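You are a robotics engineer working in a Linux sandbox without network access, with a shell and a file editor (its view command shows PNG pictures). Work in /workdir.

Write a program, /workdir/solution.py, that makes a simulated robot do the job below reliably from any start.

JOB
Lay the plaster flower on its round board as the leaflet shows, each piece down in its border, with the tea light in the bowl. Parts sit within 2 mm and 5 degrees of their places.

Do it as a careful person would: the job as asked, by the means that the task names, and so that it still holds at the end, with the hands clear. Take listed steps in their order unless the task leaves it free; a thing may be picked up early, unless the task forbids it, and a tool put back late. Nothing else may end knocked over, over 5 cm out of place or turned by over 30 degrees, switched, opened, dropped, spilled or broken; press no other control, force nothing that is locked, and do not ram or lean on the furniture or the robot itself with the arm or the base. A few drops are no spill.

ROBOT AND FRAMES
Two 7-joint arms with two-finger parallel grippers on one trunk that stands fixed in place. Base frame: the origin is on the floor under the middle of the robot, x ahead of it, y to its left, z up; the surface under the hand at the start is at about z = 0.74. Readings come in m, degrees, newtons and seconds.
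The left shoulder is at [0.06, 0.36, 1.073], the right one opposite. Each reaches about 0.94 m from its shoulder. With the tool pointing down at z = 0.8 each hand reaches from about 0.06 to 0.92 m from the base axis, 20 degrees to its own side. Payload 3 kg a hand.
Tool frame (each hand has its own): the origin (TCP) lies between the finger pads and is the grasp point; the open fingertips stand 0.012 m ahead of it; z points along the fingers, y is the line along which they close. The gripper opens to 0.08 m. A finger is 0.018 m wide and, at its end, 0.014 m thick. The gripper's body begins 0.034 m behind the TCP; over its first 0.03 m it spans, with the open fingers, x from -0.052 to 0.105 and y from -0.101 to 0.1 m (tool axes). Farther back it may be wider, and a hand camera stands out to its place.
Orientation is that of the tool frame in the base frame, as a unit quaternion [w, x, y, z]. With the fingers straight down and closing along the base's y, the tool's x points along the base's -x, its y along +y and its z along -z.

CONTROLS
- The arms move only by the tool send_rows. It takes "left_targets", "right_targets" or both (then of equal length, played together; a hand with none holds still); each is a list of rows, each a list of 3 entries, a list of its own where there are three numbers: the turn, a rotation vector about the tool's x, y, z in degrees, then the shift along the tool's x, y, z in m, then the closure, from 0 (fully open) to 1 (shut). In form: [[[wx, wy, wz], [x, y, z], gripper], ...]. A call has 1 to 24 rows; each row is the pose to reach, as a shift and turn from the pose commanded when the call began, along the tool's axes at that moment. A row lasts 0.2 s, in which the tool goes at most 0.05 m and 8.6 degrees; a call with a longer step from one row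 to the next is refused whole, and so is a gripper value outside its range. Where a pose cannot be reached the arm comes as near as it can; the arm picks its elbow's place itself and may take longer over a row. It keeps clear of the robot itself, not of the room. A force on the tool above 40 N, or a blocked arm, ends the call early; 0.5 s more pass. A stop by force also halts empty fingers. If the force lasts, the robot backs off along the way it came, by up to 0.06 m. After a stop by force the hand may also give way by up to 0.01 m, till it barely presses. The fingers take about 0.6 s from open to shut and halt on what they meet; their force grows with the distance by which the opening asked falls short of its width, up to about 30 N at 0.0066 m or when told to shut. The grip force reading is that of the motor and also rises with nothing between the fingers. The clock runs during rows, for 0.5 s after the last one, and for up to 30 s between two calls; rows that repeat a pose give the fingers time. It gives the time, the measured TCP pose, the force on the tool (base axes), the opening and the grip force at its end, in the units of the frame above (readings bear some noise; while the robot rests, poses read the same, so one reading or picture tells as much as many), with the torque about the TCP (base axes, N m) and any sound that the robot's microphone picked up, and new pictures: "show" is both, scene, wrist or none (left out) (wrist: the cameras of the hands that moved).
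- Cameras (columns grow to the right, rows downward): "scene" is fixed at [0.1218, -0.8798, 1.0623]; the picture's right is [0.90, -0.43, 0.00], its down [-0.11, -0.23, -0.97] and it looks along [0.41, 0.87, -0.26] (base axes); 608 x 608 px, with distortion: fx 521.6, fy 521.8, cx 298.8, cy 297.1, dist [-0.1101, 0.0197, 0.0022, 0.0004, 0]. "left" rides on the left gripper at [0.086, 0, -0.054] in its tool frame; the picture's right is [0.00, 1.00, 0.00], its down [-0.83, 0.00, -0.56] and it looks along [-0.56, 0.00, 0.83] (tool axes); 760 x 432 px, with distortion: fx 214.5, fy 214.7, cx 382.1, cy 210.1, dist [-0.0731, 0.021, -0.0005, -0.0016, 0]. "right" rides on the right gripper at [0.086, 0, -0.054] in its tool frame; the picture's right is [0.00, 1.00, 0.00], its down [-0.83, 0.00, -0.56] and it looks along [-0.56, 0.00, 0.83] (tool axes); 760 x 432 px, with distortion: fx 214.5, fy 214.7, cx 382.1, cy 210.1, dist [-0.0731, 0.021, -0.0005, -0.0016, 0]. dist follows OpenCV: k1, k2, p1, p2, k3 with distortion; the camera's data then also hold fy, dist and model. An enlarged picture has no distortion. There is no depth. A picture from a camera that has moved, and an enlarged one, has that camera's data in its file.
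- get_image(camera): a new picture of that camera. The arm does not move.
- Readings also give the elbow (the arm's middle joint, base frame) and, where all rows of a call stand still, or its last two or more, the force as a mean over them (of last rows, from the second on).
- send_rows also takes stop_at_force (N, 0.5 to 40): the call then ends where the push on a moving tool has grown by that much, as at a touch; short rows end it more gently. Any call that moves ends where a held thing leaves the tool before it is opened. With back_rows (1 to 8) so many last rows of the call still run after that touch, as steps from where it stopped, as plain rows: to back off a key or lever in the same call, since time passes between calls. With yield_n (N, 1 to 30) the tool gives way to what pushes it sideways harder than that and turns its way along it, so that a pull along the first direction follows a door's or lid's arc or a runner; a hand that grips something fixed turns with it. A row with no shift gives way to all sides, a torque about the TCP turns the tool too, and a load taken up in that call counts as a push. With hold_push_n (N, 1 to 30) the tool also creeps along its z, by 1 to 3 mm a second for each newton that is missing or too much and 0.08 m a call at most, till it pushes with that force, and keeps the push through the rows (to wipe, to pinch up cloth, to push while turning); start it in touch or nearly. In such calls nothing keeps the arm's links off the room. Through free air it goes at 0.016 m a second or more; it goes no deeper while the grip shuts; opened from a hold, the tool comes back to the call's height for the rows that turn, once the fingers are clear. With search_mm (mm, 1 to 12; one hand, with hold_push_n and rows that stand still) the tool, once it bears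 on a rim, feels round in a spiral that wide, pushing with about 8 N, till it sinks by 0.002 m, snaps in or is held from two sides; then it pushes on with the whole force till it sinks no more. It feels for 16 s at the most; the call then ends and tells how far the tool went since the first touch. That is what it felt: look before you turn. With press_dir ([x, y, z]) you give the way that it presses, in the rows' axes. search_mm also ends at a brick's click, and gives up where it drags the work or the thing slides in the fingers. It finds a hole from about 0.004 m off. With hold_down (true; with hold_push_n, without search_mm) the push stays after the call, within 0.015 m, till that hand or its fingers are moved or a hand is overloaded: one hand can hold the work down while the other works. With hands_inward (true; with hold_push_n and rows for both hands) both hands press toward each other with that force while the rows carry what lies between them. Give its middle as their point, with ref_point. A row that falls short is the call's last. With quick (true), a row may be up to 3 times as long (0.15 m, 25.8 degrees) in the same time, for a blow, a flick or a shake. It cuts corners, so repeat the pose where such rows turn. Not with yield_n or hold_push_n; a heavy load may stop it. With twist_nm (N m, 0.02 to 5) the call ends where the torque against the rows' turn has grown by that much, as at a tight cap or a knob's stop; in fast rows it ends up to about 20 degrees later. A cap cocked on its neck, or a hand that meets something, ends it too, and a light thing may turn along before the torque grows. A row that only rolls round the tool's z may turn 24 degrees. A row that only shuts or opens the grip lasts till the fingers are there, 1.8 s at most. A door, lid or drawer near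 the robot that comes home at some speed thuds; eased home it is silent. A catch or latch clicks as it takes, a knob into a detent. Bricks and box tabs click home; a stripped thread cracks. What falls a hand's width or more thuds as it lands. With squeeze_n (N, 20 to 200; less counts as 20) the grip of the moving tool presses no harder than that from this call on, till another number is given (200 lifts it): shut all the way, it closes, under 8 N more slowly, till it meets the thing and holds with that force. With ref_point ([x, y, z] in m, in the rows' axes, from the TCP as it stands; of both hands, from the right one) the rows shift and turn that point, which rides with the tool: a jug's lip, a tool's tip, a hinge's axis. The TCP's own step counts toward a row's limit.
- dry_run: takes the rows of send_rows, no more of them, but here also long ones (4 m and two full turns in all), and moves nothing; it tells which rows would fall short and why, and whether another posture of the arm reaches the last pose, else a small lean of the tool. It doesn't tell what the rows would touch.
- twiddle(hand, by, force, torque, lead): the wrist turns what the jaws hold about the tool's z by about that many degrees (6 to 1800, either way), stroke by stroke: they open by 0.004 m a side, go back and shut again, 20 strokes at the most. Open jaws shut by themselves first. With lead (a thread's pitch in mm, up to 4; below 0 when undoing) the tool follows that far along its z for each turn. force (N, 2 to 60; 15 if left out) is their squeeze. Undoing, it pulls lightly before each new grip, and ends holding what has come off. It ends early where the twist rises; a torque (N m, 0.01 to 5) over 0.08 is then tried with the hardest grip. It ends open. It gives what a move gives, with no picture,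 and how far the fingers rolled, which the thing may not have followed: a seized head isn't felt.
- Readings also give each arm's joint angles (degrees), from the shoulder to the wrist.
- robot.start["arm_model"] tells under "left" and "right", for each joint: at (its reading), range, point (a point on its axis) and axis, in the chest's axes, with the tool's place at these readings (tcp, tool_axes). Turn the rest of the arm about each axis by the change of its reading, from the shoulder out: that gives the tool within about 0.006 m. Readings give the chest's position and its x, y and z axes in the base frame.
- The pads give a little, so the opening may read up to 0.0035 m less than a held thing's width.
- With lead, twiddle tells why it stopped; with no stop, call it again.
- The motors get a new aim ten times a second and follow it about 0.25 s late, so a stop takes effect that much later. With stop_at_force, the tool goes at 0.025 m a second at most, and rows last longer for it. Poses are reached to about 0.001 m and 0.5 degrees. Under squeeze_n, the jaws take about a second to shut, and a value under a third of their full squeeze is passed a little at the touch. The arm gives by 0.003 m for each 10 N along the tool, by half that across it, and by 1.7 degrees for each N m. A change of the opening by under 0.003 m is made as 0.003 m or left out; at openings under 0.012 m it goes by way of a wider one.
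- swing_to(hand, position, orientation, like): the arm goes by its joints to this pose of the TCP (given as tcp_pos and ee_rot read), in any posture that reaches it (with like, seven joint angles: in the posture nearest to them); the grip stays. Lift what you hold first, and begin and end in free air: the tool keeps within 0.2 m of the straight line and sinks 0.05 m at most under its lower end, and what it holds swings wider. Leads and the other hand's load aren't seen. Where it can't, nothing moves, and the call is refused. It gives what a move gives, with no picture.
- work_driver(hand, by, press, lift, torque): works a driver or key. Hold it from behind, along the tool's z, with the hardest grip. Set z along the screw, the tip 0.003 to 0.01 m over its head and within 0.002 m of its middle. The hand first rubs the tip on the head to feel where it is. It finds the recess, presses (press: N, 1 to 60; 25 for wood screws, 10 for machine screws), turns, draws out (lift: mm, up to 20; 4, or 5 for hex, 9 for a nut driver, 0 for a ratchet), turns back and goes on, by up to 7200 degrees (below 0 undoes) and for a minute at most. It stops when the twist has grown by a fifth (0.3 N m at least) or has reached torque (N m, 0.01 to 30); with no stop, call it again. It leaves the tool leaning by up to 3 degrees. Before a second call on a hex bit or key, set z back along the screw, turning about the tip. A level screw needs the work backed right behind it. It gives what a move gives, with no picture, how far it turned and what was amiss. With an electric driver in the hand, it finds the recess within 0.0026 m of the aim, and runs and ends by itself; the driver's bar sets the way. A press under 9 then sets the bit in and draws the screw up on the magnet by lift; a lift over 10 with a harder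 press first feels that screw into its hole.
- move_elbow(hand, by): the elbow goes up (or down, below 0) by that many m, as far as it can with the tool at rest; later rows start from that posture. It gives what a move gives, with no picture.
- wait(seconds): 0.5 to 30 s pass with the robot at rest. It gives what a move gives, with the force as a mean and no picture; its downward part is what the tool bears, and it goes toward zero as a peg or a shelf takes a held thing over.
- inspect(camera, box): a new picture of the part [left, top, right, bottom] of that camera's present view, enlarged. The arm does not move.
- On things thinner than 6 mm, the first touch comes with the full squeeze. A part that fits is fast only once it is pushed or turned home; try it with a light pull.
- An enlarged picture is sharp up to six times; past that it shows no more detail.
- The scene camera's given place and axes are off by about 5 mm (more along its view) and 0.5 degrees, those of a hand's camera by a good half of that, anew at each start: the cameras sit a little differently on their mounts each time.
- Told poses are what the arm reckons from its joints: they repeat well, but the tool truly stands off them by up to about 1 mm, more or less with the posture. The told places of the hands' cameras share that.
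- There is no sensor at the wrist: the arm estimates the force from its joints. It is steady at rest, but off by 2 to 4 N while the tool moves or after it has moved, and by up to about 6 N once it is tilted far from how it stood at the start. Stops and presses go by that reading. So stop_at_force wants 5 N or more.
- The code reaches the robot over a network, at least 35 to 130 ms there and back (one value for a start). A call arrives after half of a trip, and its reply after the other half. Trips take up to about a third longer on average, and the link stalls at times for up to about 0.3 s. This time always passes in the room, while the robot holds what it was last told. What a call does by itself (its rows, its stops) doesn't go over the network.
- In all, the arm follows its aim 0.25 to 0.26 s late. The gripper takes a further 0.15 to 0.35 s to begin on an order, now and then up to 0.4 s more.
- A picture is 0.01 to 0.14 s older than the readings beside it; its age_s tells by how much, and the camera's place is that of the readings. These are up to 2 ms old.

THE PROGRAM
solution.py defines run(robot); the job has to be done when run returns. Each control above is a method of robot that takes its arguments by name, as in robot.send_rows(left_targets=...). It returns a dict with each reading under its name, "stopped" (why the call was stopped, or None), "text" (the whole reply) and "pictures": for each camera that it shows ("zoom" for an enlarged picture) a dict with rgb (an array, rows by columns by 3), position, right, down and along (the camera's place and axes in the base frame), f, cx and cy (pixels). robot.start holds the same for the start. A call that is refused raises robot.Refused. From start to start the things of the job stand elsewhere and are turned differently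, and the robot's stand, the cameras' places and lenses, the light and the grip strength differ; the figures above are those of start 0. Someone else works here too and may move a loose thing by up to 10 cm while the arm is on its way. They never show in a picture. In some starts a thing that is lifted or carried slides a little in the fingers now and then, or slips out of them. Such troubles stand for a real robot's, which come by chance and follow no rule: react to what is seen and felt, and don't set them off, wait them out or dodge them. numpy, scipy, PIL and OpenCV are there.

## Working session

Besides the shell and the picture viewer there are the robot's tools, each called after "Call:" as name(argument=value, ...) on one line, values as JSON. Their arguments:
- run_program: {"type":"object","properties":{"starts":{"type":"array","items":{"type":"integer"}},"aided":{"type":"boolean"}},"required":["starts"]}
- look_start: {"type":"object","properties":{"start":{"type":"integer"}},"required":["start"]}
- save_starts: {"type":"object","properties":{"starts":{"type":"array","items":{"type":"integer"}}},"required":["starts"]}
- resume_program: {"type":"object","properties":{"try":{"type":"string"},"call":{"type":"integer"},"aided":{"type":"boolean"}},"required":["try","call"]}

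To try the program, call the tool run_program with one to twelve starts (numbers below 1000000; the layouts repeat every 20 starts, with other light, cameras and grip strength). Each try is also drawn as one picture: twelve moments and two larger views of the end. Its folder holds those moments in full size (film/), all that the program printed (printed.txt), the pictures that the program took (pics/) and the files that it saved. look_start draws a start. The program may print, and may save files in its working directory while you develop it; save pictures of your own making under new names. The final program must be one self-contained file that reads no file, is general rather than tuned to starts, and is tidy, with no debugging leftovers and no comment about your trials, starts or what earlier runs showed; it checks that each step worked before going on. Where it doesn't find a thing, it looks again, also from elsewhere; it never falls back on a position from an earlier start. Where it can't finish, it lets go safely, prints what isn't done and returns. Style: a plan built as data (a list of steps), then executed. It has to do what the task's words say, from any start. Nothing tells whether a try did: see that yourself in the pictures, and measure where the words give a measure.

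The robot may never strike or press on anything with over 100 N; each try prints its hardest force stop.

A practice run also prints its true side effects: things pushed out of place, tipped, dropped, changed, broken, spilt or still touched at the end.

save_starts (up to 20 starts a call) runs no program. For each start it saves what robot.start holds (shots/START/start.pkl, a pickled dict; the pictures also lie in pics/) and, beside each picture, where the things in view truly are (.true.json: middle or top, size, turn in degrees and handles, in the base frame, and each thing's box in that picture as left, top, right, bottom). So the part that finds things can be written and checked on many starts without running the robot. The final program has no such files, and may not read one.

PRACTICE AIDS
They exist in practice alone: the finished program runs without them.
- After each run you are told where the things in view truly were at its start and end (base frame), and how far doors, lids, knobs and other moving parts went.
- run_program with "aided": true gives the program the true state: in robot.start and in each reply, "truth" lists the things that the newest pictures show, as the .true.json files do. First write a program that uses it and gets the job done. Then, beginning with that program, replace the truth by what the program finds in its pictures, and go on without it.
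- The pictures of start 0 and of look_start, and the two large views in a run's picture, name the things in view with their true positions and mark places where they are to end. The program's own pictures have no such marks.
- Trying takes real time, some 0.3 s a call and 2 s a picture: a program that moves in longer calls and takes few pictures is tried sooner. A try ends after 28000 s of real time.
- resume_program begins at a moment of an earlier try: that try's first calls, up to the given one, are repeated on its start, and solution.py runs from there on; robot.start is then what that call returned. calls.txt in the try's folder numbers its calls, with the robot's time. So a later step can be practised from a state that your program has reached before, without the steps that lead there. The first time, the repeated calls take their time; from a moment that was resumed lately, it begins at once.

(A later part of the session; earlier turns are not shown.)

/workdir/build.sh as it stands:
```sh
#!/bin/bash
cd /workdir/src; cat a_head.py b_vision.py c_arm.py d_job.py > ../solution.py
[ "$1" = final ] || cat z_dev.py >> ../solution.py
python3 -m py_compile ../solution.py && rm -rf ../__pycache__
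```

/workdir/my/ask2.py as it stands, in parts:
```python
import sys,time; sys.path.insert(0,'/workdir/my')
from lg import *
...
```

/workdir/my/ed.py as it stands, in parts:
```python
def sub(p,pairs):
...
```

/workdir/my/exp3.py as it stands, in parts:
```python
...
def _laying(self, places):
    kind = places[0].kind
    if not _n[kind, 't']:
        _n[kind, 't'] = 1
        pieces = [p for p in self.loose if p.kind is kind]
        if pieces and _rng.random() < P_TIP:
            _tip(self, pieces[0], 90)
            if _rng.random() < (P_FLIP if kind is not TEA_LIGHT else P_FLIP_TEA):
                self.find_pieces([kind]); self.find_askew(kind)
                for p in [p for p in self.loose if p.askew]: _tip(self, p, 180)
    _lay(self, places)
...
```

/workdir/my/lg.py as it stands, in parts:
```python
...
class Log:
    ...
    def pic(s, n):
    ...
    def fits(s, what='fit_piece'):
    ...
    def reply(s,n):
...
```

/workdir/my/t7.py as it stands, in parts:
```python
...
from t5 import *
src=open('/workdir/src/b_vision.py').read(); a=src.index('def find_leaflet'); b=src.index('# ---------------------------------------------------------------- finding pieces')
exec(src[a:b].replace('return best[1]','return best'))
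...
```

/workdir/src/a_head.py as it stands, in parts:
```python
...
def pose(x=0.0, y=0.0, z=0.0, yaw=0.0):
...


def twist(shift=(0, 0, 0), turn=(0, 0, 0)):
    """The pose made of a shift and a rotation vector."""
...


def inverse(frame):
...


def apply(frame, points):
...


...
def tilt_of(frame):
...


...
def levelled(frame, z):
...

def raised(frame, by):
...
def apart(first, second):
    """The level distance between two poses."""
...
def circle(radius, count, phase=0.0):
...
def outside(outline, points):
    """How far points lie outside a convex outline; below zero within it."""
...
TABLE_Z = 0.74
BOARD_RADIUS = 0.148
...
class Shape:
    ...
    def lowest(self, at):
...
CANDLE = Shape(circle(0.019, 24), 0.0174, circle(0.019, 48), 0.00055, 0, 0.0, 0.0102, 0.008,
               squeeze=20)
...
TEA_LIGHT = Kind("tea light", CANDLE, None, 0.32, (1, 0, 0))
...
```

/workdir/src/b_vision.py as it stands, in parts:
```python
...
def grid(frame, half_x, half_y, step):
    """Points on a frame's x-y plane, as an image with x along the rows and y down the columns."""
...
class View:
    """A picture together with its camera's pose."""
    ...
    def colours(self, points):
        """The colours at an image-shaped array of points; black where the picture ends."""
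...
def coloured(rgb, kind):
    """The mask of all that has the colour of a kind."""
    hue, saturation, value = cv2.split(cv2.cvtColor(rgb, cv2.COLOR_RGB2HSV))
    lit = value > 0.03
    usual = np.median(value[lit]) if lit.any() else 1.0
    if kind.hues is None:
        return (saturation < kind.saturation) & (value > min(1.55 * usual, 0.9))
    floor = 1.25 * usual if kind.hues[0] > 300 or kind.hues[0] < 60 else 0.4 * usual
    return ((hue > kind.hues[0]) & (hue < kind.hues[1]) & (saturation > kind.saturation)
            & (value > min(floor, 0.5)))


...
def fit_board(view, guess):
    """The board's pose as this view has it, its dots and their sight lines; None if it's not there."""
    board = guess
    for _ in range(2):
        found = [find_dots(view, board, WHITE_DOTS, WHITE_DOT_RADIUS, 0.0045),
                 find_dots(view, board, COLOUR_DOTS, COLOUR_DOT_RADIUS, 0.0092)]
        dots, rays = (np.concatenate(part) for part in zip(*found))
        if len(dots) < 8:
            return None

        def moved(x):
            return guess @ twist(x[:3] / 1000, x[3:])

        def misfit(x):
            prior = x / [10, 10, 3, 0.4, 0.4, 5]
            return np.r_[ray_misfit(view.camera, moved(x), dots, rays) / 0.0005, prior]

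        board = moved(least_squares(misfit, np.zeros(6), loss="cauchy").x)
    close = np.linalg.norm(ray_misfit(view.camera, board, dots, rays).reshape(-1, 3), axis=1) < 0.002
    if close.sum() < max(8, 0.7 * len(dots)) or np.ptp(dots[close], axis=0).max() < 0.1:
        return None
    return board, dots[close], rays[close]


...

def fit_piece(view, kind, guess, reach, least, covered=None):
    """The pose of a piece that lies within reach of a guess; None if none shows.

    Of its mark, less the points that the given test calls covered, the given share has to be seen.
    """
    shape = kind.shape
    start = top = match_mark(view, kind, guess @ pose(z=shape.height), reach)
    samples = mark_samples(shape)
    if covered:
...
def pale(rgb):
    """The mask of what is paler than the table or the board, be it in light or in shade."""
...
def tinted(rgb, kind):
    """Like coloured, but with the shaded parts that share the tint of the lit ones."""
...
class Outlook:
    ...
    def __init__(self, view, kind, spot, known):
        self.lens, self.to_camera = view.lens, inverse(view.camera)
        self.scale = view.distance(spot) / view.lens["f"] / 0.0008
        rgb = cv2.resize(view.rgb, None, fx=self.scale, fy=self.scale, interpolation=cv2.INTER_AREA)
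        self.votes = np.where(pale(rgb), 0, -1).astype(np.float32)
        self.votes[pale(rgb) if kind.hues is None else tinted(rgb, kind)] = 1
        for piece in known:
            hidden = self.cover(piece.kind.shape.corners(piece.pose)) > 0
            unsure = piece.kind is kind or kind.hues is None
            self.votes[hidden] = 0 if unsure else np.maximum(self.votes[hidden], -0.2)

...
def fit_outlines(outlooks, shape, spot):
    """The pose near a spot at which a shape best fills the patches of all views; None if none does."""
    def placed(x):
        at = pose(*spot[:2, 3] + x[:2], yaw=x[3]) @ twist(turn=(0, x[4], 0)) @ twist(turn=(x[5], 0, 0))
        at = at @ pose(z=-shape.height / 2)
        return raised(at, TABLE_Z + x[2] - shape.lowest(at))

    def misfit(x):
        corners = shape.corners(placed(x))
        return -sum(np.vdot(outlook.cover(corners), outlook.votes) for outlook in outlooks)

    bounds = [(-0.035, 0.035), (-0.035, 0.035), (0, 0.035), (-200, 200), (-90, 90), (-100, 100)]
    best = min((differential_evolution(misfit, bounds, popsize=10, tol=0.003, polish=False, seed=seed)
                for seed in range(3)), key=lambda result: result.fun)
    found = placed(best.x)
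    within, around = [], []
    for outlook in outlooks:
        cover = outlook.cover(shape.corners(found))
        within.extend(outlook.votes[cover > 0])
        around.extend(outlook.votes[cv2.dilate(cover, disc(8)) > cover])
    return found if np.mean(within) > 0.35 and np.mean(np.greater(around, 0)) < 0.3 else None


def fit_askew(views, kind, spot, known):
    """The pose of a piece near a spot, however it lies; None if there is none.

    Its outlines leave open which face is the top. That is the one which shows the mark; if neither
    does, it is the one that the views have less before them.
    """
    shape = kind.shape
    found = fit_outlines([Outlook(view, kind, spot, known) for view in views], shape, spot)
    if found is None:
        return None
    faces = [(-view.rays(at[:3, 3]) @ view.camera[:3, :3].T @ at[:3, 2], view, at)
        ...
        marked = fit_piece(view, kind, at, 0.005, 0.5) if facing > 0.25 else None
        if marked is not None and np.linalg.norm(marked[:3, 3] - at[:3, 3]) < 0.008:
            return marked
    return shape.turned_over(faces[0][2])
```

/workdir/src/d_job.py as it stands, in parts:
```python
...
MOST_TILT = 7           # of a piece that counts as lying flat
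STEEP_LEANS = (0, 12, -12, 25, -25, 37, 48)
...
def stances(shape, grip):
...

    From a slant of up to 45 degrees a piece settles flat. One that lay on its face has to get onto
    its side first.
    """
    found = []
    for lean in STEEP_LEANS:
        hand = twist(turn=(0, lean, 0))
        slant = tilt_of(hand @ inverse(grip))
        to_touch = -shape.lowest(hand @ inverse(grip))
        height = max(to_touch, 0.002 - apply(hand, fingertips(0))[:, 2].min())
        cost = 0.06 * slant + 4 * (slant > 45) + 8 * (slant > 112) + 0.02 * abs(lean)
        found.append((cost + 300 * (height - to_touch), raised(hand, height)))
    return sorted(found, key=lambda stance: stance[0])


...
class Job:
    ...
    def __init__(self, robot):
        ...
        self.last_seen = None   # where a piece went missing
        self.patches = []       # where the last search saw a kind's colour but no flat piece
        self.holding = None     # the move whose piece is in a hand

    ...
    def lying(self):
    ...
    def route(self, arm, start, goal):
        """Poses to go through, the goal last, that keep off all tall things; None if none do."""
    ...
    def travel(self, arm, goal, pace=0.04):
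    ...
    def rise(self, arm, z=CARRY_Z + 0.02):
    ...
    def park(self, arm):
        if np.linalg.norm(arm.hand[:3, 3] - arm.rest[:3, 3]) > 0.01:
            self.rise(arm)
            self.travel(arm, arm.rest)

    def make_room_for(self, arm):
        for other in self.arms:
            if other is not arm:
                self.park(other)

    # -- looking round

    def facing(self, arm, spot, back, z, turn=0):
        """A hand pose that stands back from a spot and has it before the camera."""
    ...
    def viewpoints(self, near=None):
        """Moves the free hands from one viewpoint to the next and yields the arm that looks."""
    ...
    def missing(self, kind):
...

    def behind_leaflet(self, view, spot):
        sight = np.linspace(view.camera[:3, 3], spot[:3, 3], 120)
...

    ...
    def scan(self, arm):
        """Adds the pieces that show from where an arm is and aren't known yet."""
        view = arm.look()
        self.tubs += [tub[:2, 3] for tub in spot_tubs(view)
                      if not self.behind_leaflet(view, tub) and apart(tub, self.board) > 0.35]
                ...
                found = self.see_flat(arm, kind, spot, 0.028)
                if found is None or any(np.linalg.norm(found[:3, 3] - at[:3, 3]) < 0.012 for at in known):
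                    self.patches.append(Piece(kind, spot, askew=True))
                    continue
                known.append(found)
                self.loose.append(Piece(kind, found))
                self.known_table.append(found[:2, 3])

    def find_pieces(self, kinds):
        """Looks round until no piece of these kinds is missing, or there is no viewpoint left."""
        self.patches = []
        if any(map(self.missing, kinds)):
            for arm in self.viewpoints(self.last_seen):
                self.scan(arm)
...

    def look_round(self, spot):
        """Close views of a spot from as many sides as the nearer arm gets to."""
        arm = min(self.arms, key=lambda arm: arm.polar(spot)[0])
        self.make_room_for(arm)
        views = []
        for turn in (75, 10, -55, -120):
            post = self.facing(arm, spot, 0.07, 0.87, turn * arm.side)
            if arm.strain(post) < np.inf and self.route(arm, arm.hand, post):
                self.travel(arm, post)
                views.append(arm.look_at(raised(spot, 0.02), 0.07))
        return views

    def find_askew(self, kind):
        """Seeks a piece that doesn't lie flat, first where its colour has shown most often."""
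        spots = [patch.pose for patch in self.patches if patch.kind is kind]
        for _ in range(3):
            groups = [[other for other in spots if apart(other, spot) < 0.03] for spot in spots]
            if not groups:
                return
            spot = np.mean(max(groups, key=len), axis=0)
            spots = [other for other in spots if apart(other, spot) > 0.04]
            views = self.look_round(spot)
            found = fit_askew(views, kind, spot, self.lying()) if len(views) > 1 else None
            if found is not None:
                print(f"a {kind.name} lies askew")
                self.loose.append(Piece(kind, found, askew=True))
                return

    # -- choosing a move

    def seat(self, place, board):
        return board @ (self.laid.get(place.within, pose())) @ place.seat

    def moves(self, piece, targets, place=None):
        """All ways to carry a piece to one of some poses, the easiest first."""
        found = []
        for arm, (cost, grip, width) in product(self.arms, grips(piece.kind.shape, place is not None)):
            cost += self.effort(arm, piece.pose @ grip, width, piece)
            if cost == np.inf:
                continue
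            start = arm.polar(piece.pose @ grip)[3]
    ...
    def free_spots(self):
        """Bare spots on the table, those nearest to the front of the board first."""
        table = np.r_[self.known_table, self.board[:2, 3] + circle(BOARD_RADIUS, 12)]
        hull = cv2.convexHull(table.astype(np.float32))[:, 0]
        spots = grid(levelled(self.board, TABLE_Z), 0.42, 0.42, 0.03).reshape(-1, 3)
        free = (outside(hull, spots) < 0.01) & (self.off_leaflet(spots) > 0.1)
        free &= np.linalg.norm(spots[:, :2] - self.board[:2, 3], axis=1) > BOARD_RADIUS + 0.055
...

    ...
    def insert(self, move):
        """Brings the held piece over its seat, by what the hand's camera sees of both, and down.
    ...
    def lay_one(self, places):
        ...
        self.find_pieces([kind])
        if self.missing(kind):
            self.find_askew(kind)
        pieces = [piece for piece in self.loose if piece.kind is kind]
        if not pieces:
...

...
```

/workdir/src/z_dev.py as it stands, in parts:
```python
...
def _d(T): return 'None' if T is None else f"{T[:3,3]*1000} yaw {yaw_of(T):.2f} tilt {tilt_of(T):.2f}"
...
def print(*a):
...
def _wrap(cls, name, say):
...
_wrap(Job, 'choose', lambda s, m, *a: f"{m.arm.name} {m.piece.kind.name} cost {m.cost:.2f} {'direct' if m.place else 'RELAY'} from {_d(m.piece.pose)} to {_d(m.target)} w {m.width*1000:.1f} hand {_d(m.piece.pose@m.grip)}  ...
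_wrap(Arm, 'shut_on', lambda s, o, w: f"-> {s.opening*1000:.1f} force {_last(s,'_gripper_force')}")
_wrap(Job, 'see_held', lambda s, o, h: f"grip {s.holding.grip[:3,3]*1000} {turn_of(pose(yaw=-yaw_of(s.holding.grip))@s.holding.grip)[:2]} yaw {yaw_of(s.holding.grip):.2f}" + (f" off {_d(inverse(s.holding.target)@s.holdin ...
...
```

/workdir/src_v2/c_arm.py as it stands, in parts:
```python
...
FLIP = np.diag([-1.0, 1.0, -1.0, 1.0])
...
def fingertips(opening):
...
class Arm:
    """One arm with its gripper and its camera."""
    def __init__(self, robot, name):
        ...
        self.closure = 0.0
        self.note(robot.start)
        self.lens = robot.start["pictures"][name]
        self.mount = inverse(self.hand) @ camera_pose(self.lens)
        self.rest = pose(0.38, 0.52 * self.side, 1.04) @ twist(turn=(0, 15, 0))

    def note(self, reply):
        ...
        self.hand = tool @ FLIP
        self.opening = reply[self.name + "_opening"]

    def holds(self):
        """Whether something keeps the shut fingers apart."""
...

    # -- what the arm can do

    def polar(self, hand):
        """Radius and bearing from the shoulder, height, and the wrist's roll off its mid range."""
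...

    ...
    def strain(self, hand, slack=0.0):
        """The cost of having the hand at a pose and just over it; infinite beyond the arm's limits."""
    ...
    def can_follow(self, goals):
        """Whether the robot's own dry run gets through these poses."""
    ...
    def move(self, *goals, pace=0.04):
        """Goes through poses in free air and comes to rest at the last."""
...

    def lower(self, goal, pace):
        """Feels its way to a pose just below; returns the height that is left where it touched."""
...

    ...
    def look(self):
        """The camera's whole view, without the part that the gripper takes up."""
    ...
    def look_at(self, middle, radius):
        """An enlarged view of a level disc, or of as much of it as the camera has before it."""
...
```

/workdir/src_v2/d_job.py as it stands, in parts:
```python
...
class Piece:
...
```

```bash
cd /workdir; cat > /tmp/e.py <<'E'
import sys; sys.path.insert(0,'/workdir/my')
from ed import sub
sub('b_vision.py',[
('''        self.votes = np.where(pale(rgb), 0, -1).astype(np.float32)
        self.votes[pale(rgb) if kind.hues is None else tinted(rgb, kind)] = 1
''','''        if kind.hues is None:
            self.votes = np.where(pale(rgb), 1, -0.3)   # its cup partly mirrors the table
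        else:
            self.votes = np.where(tinted(rgb, kind), 1.0, np.where(pale(rgb), 0, -1))
'''),
('''    return found if np.mean(within) > 0.35 and np.mean(np.greater(around, 0)) < 0.3 else None''',
'''    return found if np.mean(within) > 0.3 and np.mean(np.greater(around, 0)) < 0.3 else None'''),
('''        if marked is not None and np.linalg.norm(marked[:3, 3] - at[:3, 3]) < 0.008:
            return marked
''','''        if marked is not None and np.linalg.norm(marked[:3, 3] - at[:3, 3]) < 0.008:
            return marked
'''),
('''        return None
    return top @ pose(z=-shape.height)
''','''        return None
    if kind is TEA_LIGHT and not waxen(view, top):
        return None
    return top @ pose(z=-shape.height)
'''),
('''def fit_piece(view''','''def waxen(view, top):
    """Whether a face of the tea light is its wax, which is warmer in colour than the table."""
    red, _, blue = np.median(view.colours(grid(top, 0.011, 0.011, 0.001)), axis=(0, 1))
    bluest = np.percentile(view.rgb[::4, ::4, 0] / (view.rgb[::4, ::4, 2] + 1e-3), 20)
    return red / (blue + 1e-3) > min(1.17 * bluest, 0.95)


def fit_piece(view'''),
])
sub('c_arm.py',[
('''        self.note(robot.start)
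        self.lens''','''        self.note(robot.start)
        self.easy_joints = self.joints
        self.lens'''),
('''        self.opening = reply[self.name + "_opening"]
''','''        self.opening = reply[self.name + "_opening"]
        self.joints = list(reply[self.name + "_joint angles"])
'''),
('''    # -- what the arm can do
''','''    def wound_up(self):
        """Whether the shoulder has turned so far round that it may soon reach its stop."""
        return abs(self.joints[0]) > 100

    # -- what the arm can do
'''),
('''    def lower(self, goal, pace):''','''    def unwind(self):
        """Takes up an easy posture at the resting pose."""
        x, y, z, w = Rotation.from_matrix((self.rest @ FLIP)[:3, :3]).as_quat().tolist()
        try:
            self.note(self.robot.swing_to(hand=self.name, position=self.rest[:3, 3].tolist(),
                                          orientation=[w, x, y, z], like=self.easy_joints))
        except self.robot.Refused as refusal:
            print(f"the {self.name} arm keeps its posture: {refusal}")

    def lower(self, goal, pace):'''),
])
sub('d_job.py',[
('''    From a slant of up to 45 degrees a piece settles flat. One that lay on its face has to get onto
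    its side first.
    """
    found = []
    for lean in STEEP_LEANS:
        hand = twist(turn=(0, lean, 0))
        slant = tilt_of(hand @ inverse(grip))
        to_touch = -shape.lowest(hand @ inverse(grip))
        height = max(to_touch, 0.002 - apply(hand, fingertips(0))[:, 2].min())
        cost = 0.06 * slant + 4 * (slant > 45) + 8 * (slant > 112) + 0.02 * abs(lean)
        found.append((cost + 300 * (height - to_touch), raised(hand, height)))
''','''    A piece settles flat from well below the slant at which it balances on its edge. One that lay
    on its face has to get onto its side first.
    """
    found = []
    for lean in STEEP_LEANS:
        hand = twist(turn=(0, lean, 0))
        piece = hand @ inverse(grip)
        slant = tilt_of(piece)
        low_edge = (shape.outline @ -piece[2, :2]).max() / (np.linalg.norm(piece[2, :2]) + 1e-9)
        balance = np.degrees(np.arctan2(low_edge, shape.height / 2))
        cost = 0.06 * slant + 4 * (slant > max(balance - 17, 10)) + 8 * (slant > 173 - balance)
        to_touch = -shape.lowest(piece)
        height = max(to_touch, 0.002 - apply(hand, fingertips(0))[:, 2].min())
        found.append((cost + 0.02 * abs(lean) + 300 * (height - to_touch), raised(hand, height)))
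'''),
('''        self.patches = []       # where the last search saw a kind's colour but no flat piece
''',''),
('''            self.rise(arm)
            self.travel(arm, arm.rest)

''','''            self.rise(arm)
            self.travel(arm, arm.rest)
        if arm.wound_up():
            arm.unwind()

    def ease_arms(self):
        for arm in filter(Arm.wound_up, self.arms):
            self.park(arm)

'''),
('''        """Adds the pieces that show from where an arm is and aren't known yet."""
        view = arm.look()
''','''        """Adds the flat pieces that show from where an arm is and aren't known yet.

        Returns the patches of a missing kind's colour that are no such piece, as kind and spot.
        """
        view, patches = arm.look(), []
'''),
('''                    self.patches.append(Piece(kind, spot, askew=True))
''','''                    patches.append((kind, spot))
'''),
('''                self.known_table.append(found[:2, 3])
''','''                self.known_table.append(found[:2, 3])
        return patches

    def off_known_table(self, points):
        table = np.r_[np.reshape(self.known_table, (-1, 2)), self.board[:2, 3] + circle(BOARD_RADIUS, 12)]
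        return outside(cv2.convexHull(table.astype(np.float32))[:, 0], points)
'''),
('''        table = np.r_[self.known_table, self.board[:2, 3] + circle(BOARD_RADIUS, 12)]
        hull = cv2.convexHull(table.astype(np.float32))[:, 0]
''',''),
('''(outside(hull, spots) < 0.01)''','''(self.off_known_table(spots) < 0.01)'''),
])
s=open('/workdir/src/d_job.py').read()
a=s.index('    def find_pieces(self, kinds):'); b=s.index('    # -- choosing a move')
s=s[:a]+'''    def look_round(self, spot):
        """Close views of a spot from as many sides as the nearer arm gets to."""
        arm = min(self.arms, key=lambda arm: arm.polar(spot)[0])
        self.make_room_for(arm)
        self.ease_arms()
        views = []
        for turn in (75, 10, -55, -120):
            post = self.facing(arm, spot, 0.07, 0.87, turn * arm.side)
            stops = self.route(arm, arm.hand, post)
            if stops and arm.strain(post) < np.inf and arm.can_follow(stops):
                arm.move(*stops)
                views.append(arm.look_at(raised(spot, 0.02), 0.07))
        return views

    def examine(self, kind, spot):
        """Adds the piece at a spot, however it lies, if there is one."""
        views = self.look_round(spot)
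        found = fit_askew(views, kind, spot, self.lying()) if len(views) > 1 else None
        if found is None:
            return
        if tilt_of(found) > MOST_TILT:
            print(f"one {kind.name} lies askew")
            self.loose.append(Piece(kind, found, askew=True))
        elif self.is_new(kind, found):
            self.loose.append(Piece(kind, levelled(found, max(found[2, 3], TABLE_Z))))

    def find_pieces(self, kinds):
        """Looks round until no piece of these kinds is missing, or there is no viewpoint left.

        Once pieces have been handled, one may also have fallen so that it lies askew.
        """
        if not any(map(self.missing, kinds)):
            return
        examined = []
        for arm in self.viewpoints(self.last_seen):
            patches = self.scan(arm)
            if self.last_seen is not None:
                for kind, spot in sorted(patches, key=lambda patch: apart(patch[1], self.last_seen)):
                    if (kind in kinds and self.missing(kind) and self.off_known_table(spot[:2, 3]) < 0.13
                            and all(apart(spot, other) > 0.03 for other in examined)):
                        examined.append(spot)
                        self.examine(kind, spot)
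            if not any(map(self.missing, kinds)):
                return

'''+s[b:]
open('/workdir/src/d_job.py','w').write(s)
sub('d_job.py',[
('''        if self.missing(kind):
            self.find_askew(kind)
''','''        self.ease_arms()
'''),
('''                if found is None or any(np.linalg.norm(found[:3, 3] - at[:3, 3]) < 0.012 for at in known):
                    patches.append((kind, spot))
                    continue
                known.append(found)
                self.loose.append(Piece(kind, found))
                self.known_table.append(found[:2, 3])
''','''                if found is not None and self.is_new(kind, found):
                    self.loose.append(Piece(kind, found))
                    self.known_table.append(found[:2, 3])
                else:
                    patches.append((kind, spot))
'''),
('''    def behind_leaflet(self''','''    def is_new(self, kind, at):
        return all(np.linalg.norm(at[:3, 3] - piece.pose[:3, 3]) > 0.012
                   for piece in self.lying() if piece.kind is kind)

    def behind_leaflet(self'''),
])
sub('z_dev.py',[("_wrap(Arm, 'shut_on'","_wrap(Arm, 'unwind', lambda s, o: f'{s.name} {s.joints} {_d(s.hand)}')\n_wrap(Arm, 'shut_on'")])
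E
python3 /tmp/e.py; sed -i 's/; self.find_askew(kind)//' my/exp3.py; python3 my/ask2.py 014_start20:612,621r 014_start22:793r; cat > /tmp/v.py <<'E'
import sys,glob; sys.path.insert(0,'/workdir/my')
from lg import *
bad=n=0
for d in sorted(glob.glob('runs/01[03]_*')):
    L=Log(d[5:]); r=[]
    for k,kw,out in L.fits():
        if out is not None and kw['kind']=='tea light':
            v=View(L.pic(k),kw['camera']); top=out@pose(z=CANDLE.height)
            red, _, blue = np.median(v.colours(grid(top, 0.011, 0.011, 0.001)), axis=(0, 1))
            bl=np.percentile(v.rgb[::4, ::4, 0] / (v.rgb[::4, ::4, 2] + 1e-3), 20)
            r.append(f"{red/blue/min(1.17*bl,0.95):.2f}")
    print(d[9:],*r,end=' | ')
E
python3 /tmp/v.py
```

```text
612 [ 504.38 -262.17  765.69] yaw 176.52 tilt 112.65
621 None
793 [ 514.31 -329.96  762.46] yaw 74.12 tilt 86.83
start28 1.22 1.26 1.13 1.13 1.12 1.09 | start30 1.17 1.22 1.17 1.17 1.16 1.06 | start34 1.28 1.32 1.12 1.12 1.10 1.11 | start35 1.21 1.31 1.13 1.13 1.12 1.12 | start38 1.16 1.30 1.25 1.26 1.23 1.23 | start39 1.08 1.21 1.21 1.20 1.21 1.20 | start57 1.15 1.24 1.13 1.13 1.12 1.08 | start40 1.09 1.20 | start41 1.16 1.21 1.24 1.11 1.11 1.11 1.12 | start42 1.25 1.34 0.97 0.98 0.97 0.96 | start43 1.14 1.20 1.14 1.14 1.13 1.07 | start44 1.20 1.27 1.11 1.11 1.10 1.11 | start45 1.23 1.26 1.13 1.13 1.13 1.10 | start46 1.17 1.10 1.21 1.20 1.15 1.09 1.10 1.05 | start48 1.25 1.31 1.09 1.09 1.08 1.09 | 
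```

View /workdir/my/m.png

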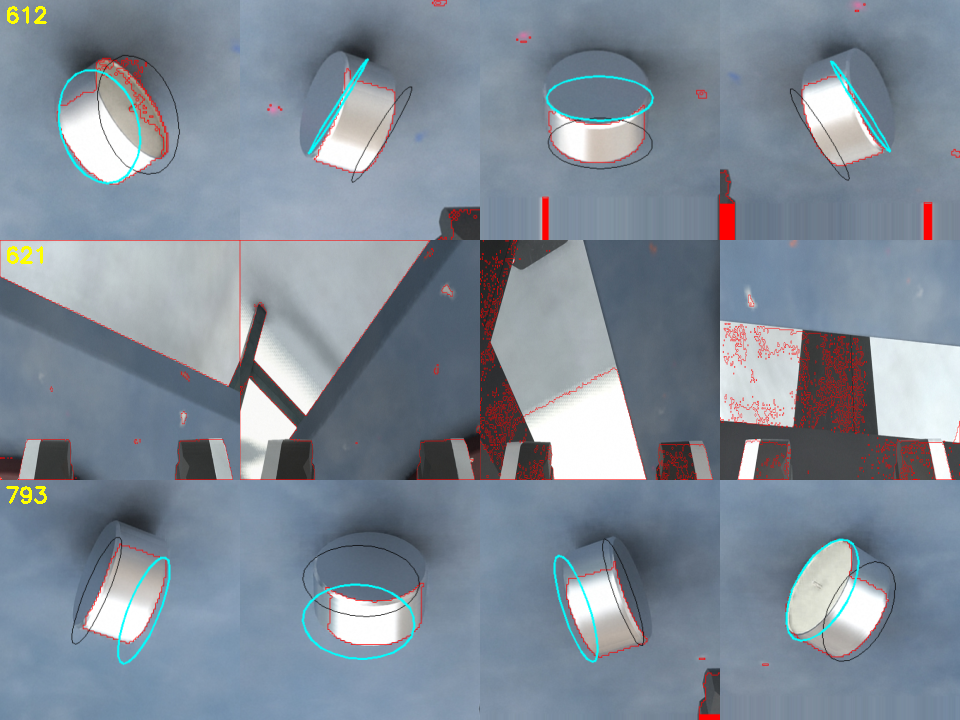

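```bash
cd /workdir && ls && wc -l src/*.py && cat build.sh && cat my/mk.sh
```

```text
build.sh
my
pics
runs
shots
solution.py
src
src_v1
src_v2
start0
  219 src/a_head.py
  454 src/b_vision.py
  234 src/c_arm.py
  735 src/d_job.py
   81 src/z_dev.py
 1723 total
#!/bin/bash
cd /workdir/src; cat a_head.py b_vision.py c_arm.py d_job.py > ../solution.py
[ "$1" = final ] || cat z_dev.py >> ../solution.py
python3 -m py_compile ../solution.py && rm -rf ../__pycache__
#!/bin/bash
cd /workdir; ./build.sh && cat my/exp3.py >> solution.py && echo "SEED, P_DROP, P_TIP, P_FLIP, P_FLIP_TEA = $1" >> solution.py && python3 -m py_compile solution.py && rm -rf __pycache__ && echo built
```

```bash
cd /workdir && cat src/a_head.py
```

```text
"""Lay the plaster flower on its board in the leaflet's order, with the tea light in the bowl.

The hand cameras are calibrated on the dots of the board. Each piece is found, taken by its
upper half and carried over its border. There the piece and the board are measured with the same
camera, so that neither the camera's mount nor the arm's own error counts. The piece is then
lowered, let go and checked.

Lengths are in metres, angles in degrees, poses are 4 x 4 matrices in the base frame. A piece's
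frame lies in the middle of its underside, the board's in the middle of its upper face.
"""
from collections import Counter
from dataclasses import dataclass
from functools import partial
from itertools import product

import cv2
import numpy as np
from scipy.ndimage import gaussian_filter1d
from scipy.optimize import differential_evolution, least_squares, linear_sum_assignment
from scipy.spatial.transform import Rotation


# ---------------------------------------------------------------- geometry

def pose(x=0.0, y=0.0, z=0.0, yaw=0.0):
    c, s = np.cos(np.radians(yaw)), np.sin(np.radians(yaw))
    return np.array([[c, -s, 0, x], [s, c, 0, y], [0, 0, 1, z], [0, 0, 0, 1.0]])


def twist(shift=(0, 0, 0), turn=(0, 0, 0)):
    """The pose made of a shift and a rotation vector."""
    result = pose(*shift)
    result[:3, :3] = Rotation.from_rotvec(turn, degrees=True).as_matrix()
    return result


def inverse(frame):
    return np.linalg.inv(frame)


def apply(frame, points):
    return points @ frame[:3, :3].T + frame[:3, 3]


def turn_of(frame):
    return Rotation.from_matrix(frame[:3, :3]).as_rotvec(degrees=True)


def yaw_of(frame):
    return np.degrees(np.arctan2(frame[1, 0], frame[0, 0]))


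def tilt_of(frame):
    return np.degrees(np.arccos(np.clip(frame[2, 2], -1, 1)))


def wrap(angle, period=360):
    return (angle + period / 2) % period - period / 2


def levelled(frame, z):
    return pose(frame[0, 3], frame[1, 3], z, yaw_of(frame))


def raised(frame, by):
    return pose(z=by) @ frame


def apart(first, second):
    """The level distance between two poses."""
    return np.linalg.norm(first[:2, 3] - second[:2, 3])


def at_height(points, z):
    return np.concatenate([points, np.full(points.shape[:-1] + (1,), z)], axis=-1)


def circle(radius, count, phase=0.0):
    angles = np.radians(phase + np.arange(count) * 360 / count)
    return radius * np.c_[np.cos(angles), np.sin(angles)]


def mirrored(half_mm):
    """A closed, anticlockwise outline from its upper half in millimetres."""
    half = np.array(half_mm) / 1000
    return np.r_[half, half[::-1] * [1, -1]]


def edge_normals(outline):
    edges = np.roll(outline, -1, axis=0) - outline
    return np.c_[edges[:, 1], -edges[:, 0]] / np.linalg.norm(edges, axis=1)[:, None]


def outside(outline, points):
    """How far points lie outside a convex outline; below zero within it."""
    normals = edge_normals(outline)
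    return (points[..., :2] @ normals.T - (outline * normals).sum(1)).max(-1)


def box_points(xs, ys, zs):
    return np.array(list(product(xs, ys, zs)), float)


def disc(radius):
    size = 2 * int(round(radius)) + 1
    return cv2.getStructuringElement(cv2.MORPH_ELLIPSE, (size, size))


# ---------------------------------------------------------------- the kit and the plan

TABLE_Z = 0.74
BOARD_RADIUS = 0.148
BOARD_Z = TABLE_Z + 0.012
BORDER_HEIGHT = 0.006
LEAFLET_WIDTH, LEAFLET_DEPTH, LEAFLET_HEIGHT, LEAFLET_LEAN = 0.42, 0.2, 0.265, 30


@dataclass(frozen=True, eq=False)
class Shape:
    outline: np.ndarray     # seen from above
    height: float
    mark: np.ndarray        # the middle of the line drawn on its top, or its rim's outer edge
    mark_width: object      # that line's or rim's width: per edge, or the same all round
    period: int             # the turn after which it looks the same; 0 if it is round
    widest_at: float        # where along its length the fingers take it
    tip_height: float       # how far over its underside the fingertips stay
    sinks: float            # how deep it sits in its seat
    squeeze: float = 200    # the hardest grip that it bears, in newtons

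    def corners(self, at):
        return apply(at, np.r_[at_height(self.outline, 0), at_height(self.outline, self.height)])

    def skin(self, at):
        """Points all over its side."""
        ends = np.roll(self.outline, -1, axis=0)
        rim = np.concatenate(np.linspace(self.outline, ends, 4, endpoint=False))
        return apply(at, np.concatenate([at_height(rim, z) for z in np.linspace(0, self.height, 7)]))

    def lowest(self, at):
        return self.corners(at)[:, 2].min()

    def turned_over(self, at):
        return at @ twist((0, 0, self.height), (180, 0, 0))


def plaster(half_mm, period, widest_at):
    """A plaster piece: its white line runs between 0.6 and 0.7 times its outline."""
    outline = mirrored(half_mm)
    widths = 0.1 * (outline * edge_normals(outline)).sum(1)
    return Shape(outline, 0.0181, 0.65 * outline, widths, period, widest_at, 0.008, BORDER_HEIGHT)


PETAL = plaster([(25.6, 4.1), (20.1, 12.1), (12.2, 17.1), (3, 19), (-8, 17.2), (-22, 11.5),
                 (-36, 3)], 360, 0.002)
LEAF = plaster([(23, 3), (12, 11.5), (0.01, 14.5), (-0.01, 14.5), (-12, 11.5), (-23, 3)], 180, 0.0)
BOWL = Shape(circle(0.027, 24), 0.022, circle(0.0235, 48), 0.001, 0, 0.0, 0.010, BORDER_HEIGHT)
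CANDLE = Shape(circle(0.019, 24), 0.0174, circle(0.019, 48), 0.00055, 0, 0.0, 0.0102, 0.008,
               squeeze=20)


@dataclass(frozen=True, eq=False)
class Kind:
    name: str
    shape: Shape
    hues: tuple             # None for a white thing
    saturation: float       # the least for a coloured thing, the most for a white one
    contrast: tuple         # the mix of red, green and blue in which its mark stands out bright


LAMP_BOWL = Kind("lamp bowl", BOWL, (205, 245), 0.5, (1, 1, -1.2))
PINK_PETAL = Kind("pink petal", PETAL, (305, 355), 0.28, (-0.5, 1, 0))
ORANGE_PETAL = Kind("orange petal", PETAL, (6, 31), 0.42, (-0.7, 0, 1))
GREEN_LEAF = Kind("green leaf", LEAF, (85, 165), 0.2, (1, -0.2, 0))
YELLOW_LEAF = Kind("yellow leaf", LEAF, (34, 62), 0.42, (-0.7, 0, 1))
TEA_LIGHT = Kind("tea light", CANDLE, None, 0.32, (1, 0, 0))
KINDS = (LAMP_BOWL, PINK_PETAL, ORANGE_PETAL, GREEN_LEAF, YELLOW_LEAF, TEA_LIGHT)


@dataclass(eq=False)
class Piece:
    kind: Kind
    pose: np.ndarray
    askew: bool = False     # it leans on something, or lies on its side or its face


@dataclass(frozen=True, eq=False)
class Place:
    kind: Kind
    seat: np.ndarray        # in the board's frame, or in the frame of the piece that it lies in
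    within: object = None   # the place of that piece


def ring_of(kind, radius, first):
    return [Place(kind, pose(yaw=first + turn) @ pose(x=radius)) for turn in (0, 120, 240)]


MIDDLE = Place(LAMP_BOWL, pose())

# The leaflet's steps 2 to 7; its step 1 is the bare board.
PLAN = [
    ("set the bowl in the middle", [MIDDLE]),
    ("lay the pink petals", ring_of(PINK_PETAL, 0.076, 30)),
    ("lay the orange petals", ring_of(ORANGE_PETAL, 0.076, 90)),
    ("lay the green leaves", ring_of(GREEN_LEAF, 0.110, 60)),
    ("lay the yellow leaves", ring_of(YELLOW_LEAF, 0.110, 0)),
    ("put the tea light in the bowl", [Place(TEA_LIGHT, pose(z=0.014), MIDDLE)]),
]
PLACES = [place for _, places in PLAN for place in places]

# The board has a coloured dot in each border, and white dots round its edge.
DOTTED = [place for place in PLACES if place.kind.shape.period]
COLOUR_DOTS = np.array([place.seat[:3, 3] for place in DOTTED])
WHITE_DOTS = at_height(circle(0.143, 48), 0)
COLOUR_DOT_RADIUS, WHITE_DOT_RADIUS = 0.007, 0.0018


class Trouble(Exception):
    """A move didn't work out; it may be tried anew."""
```

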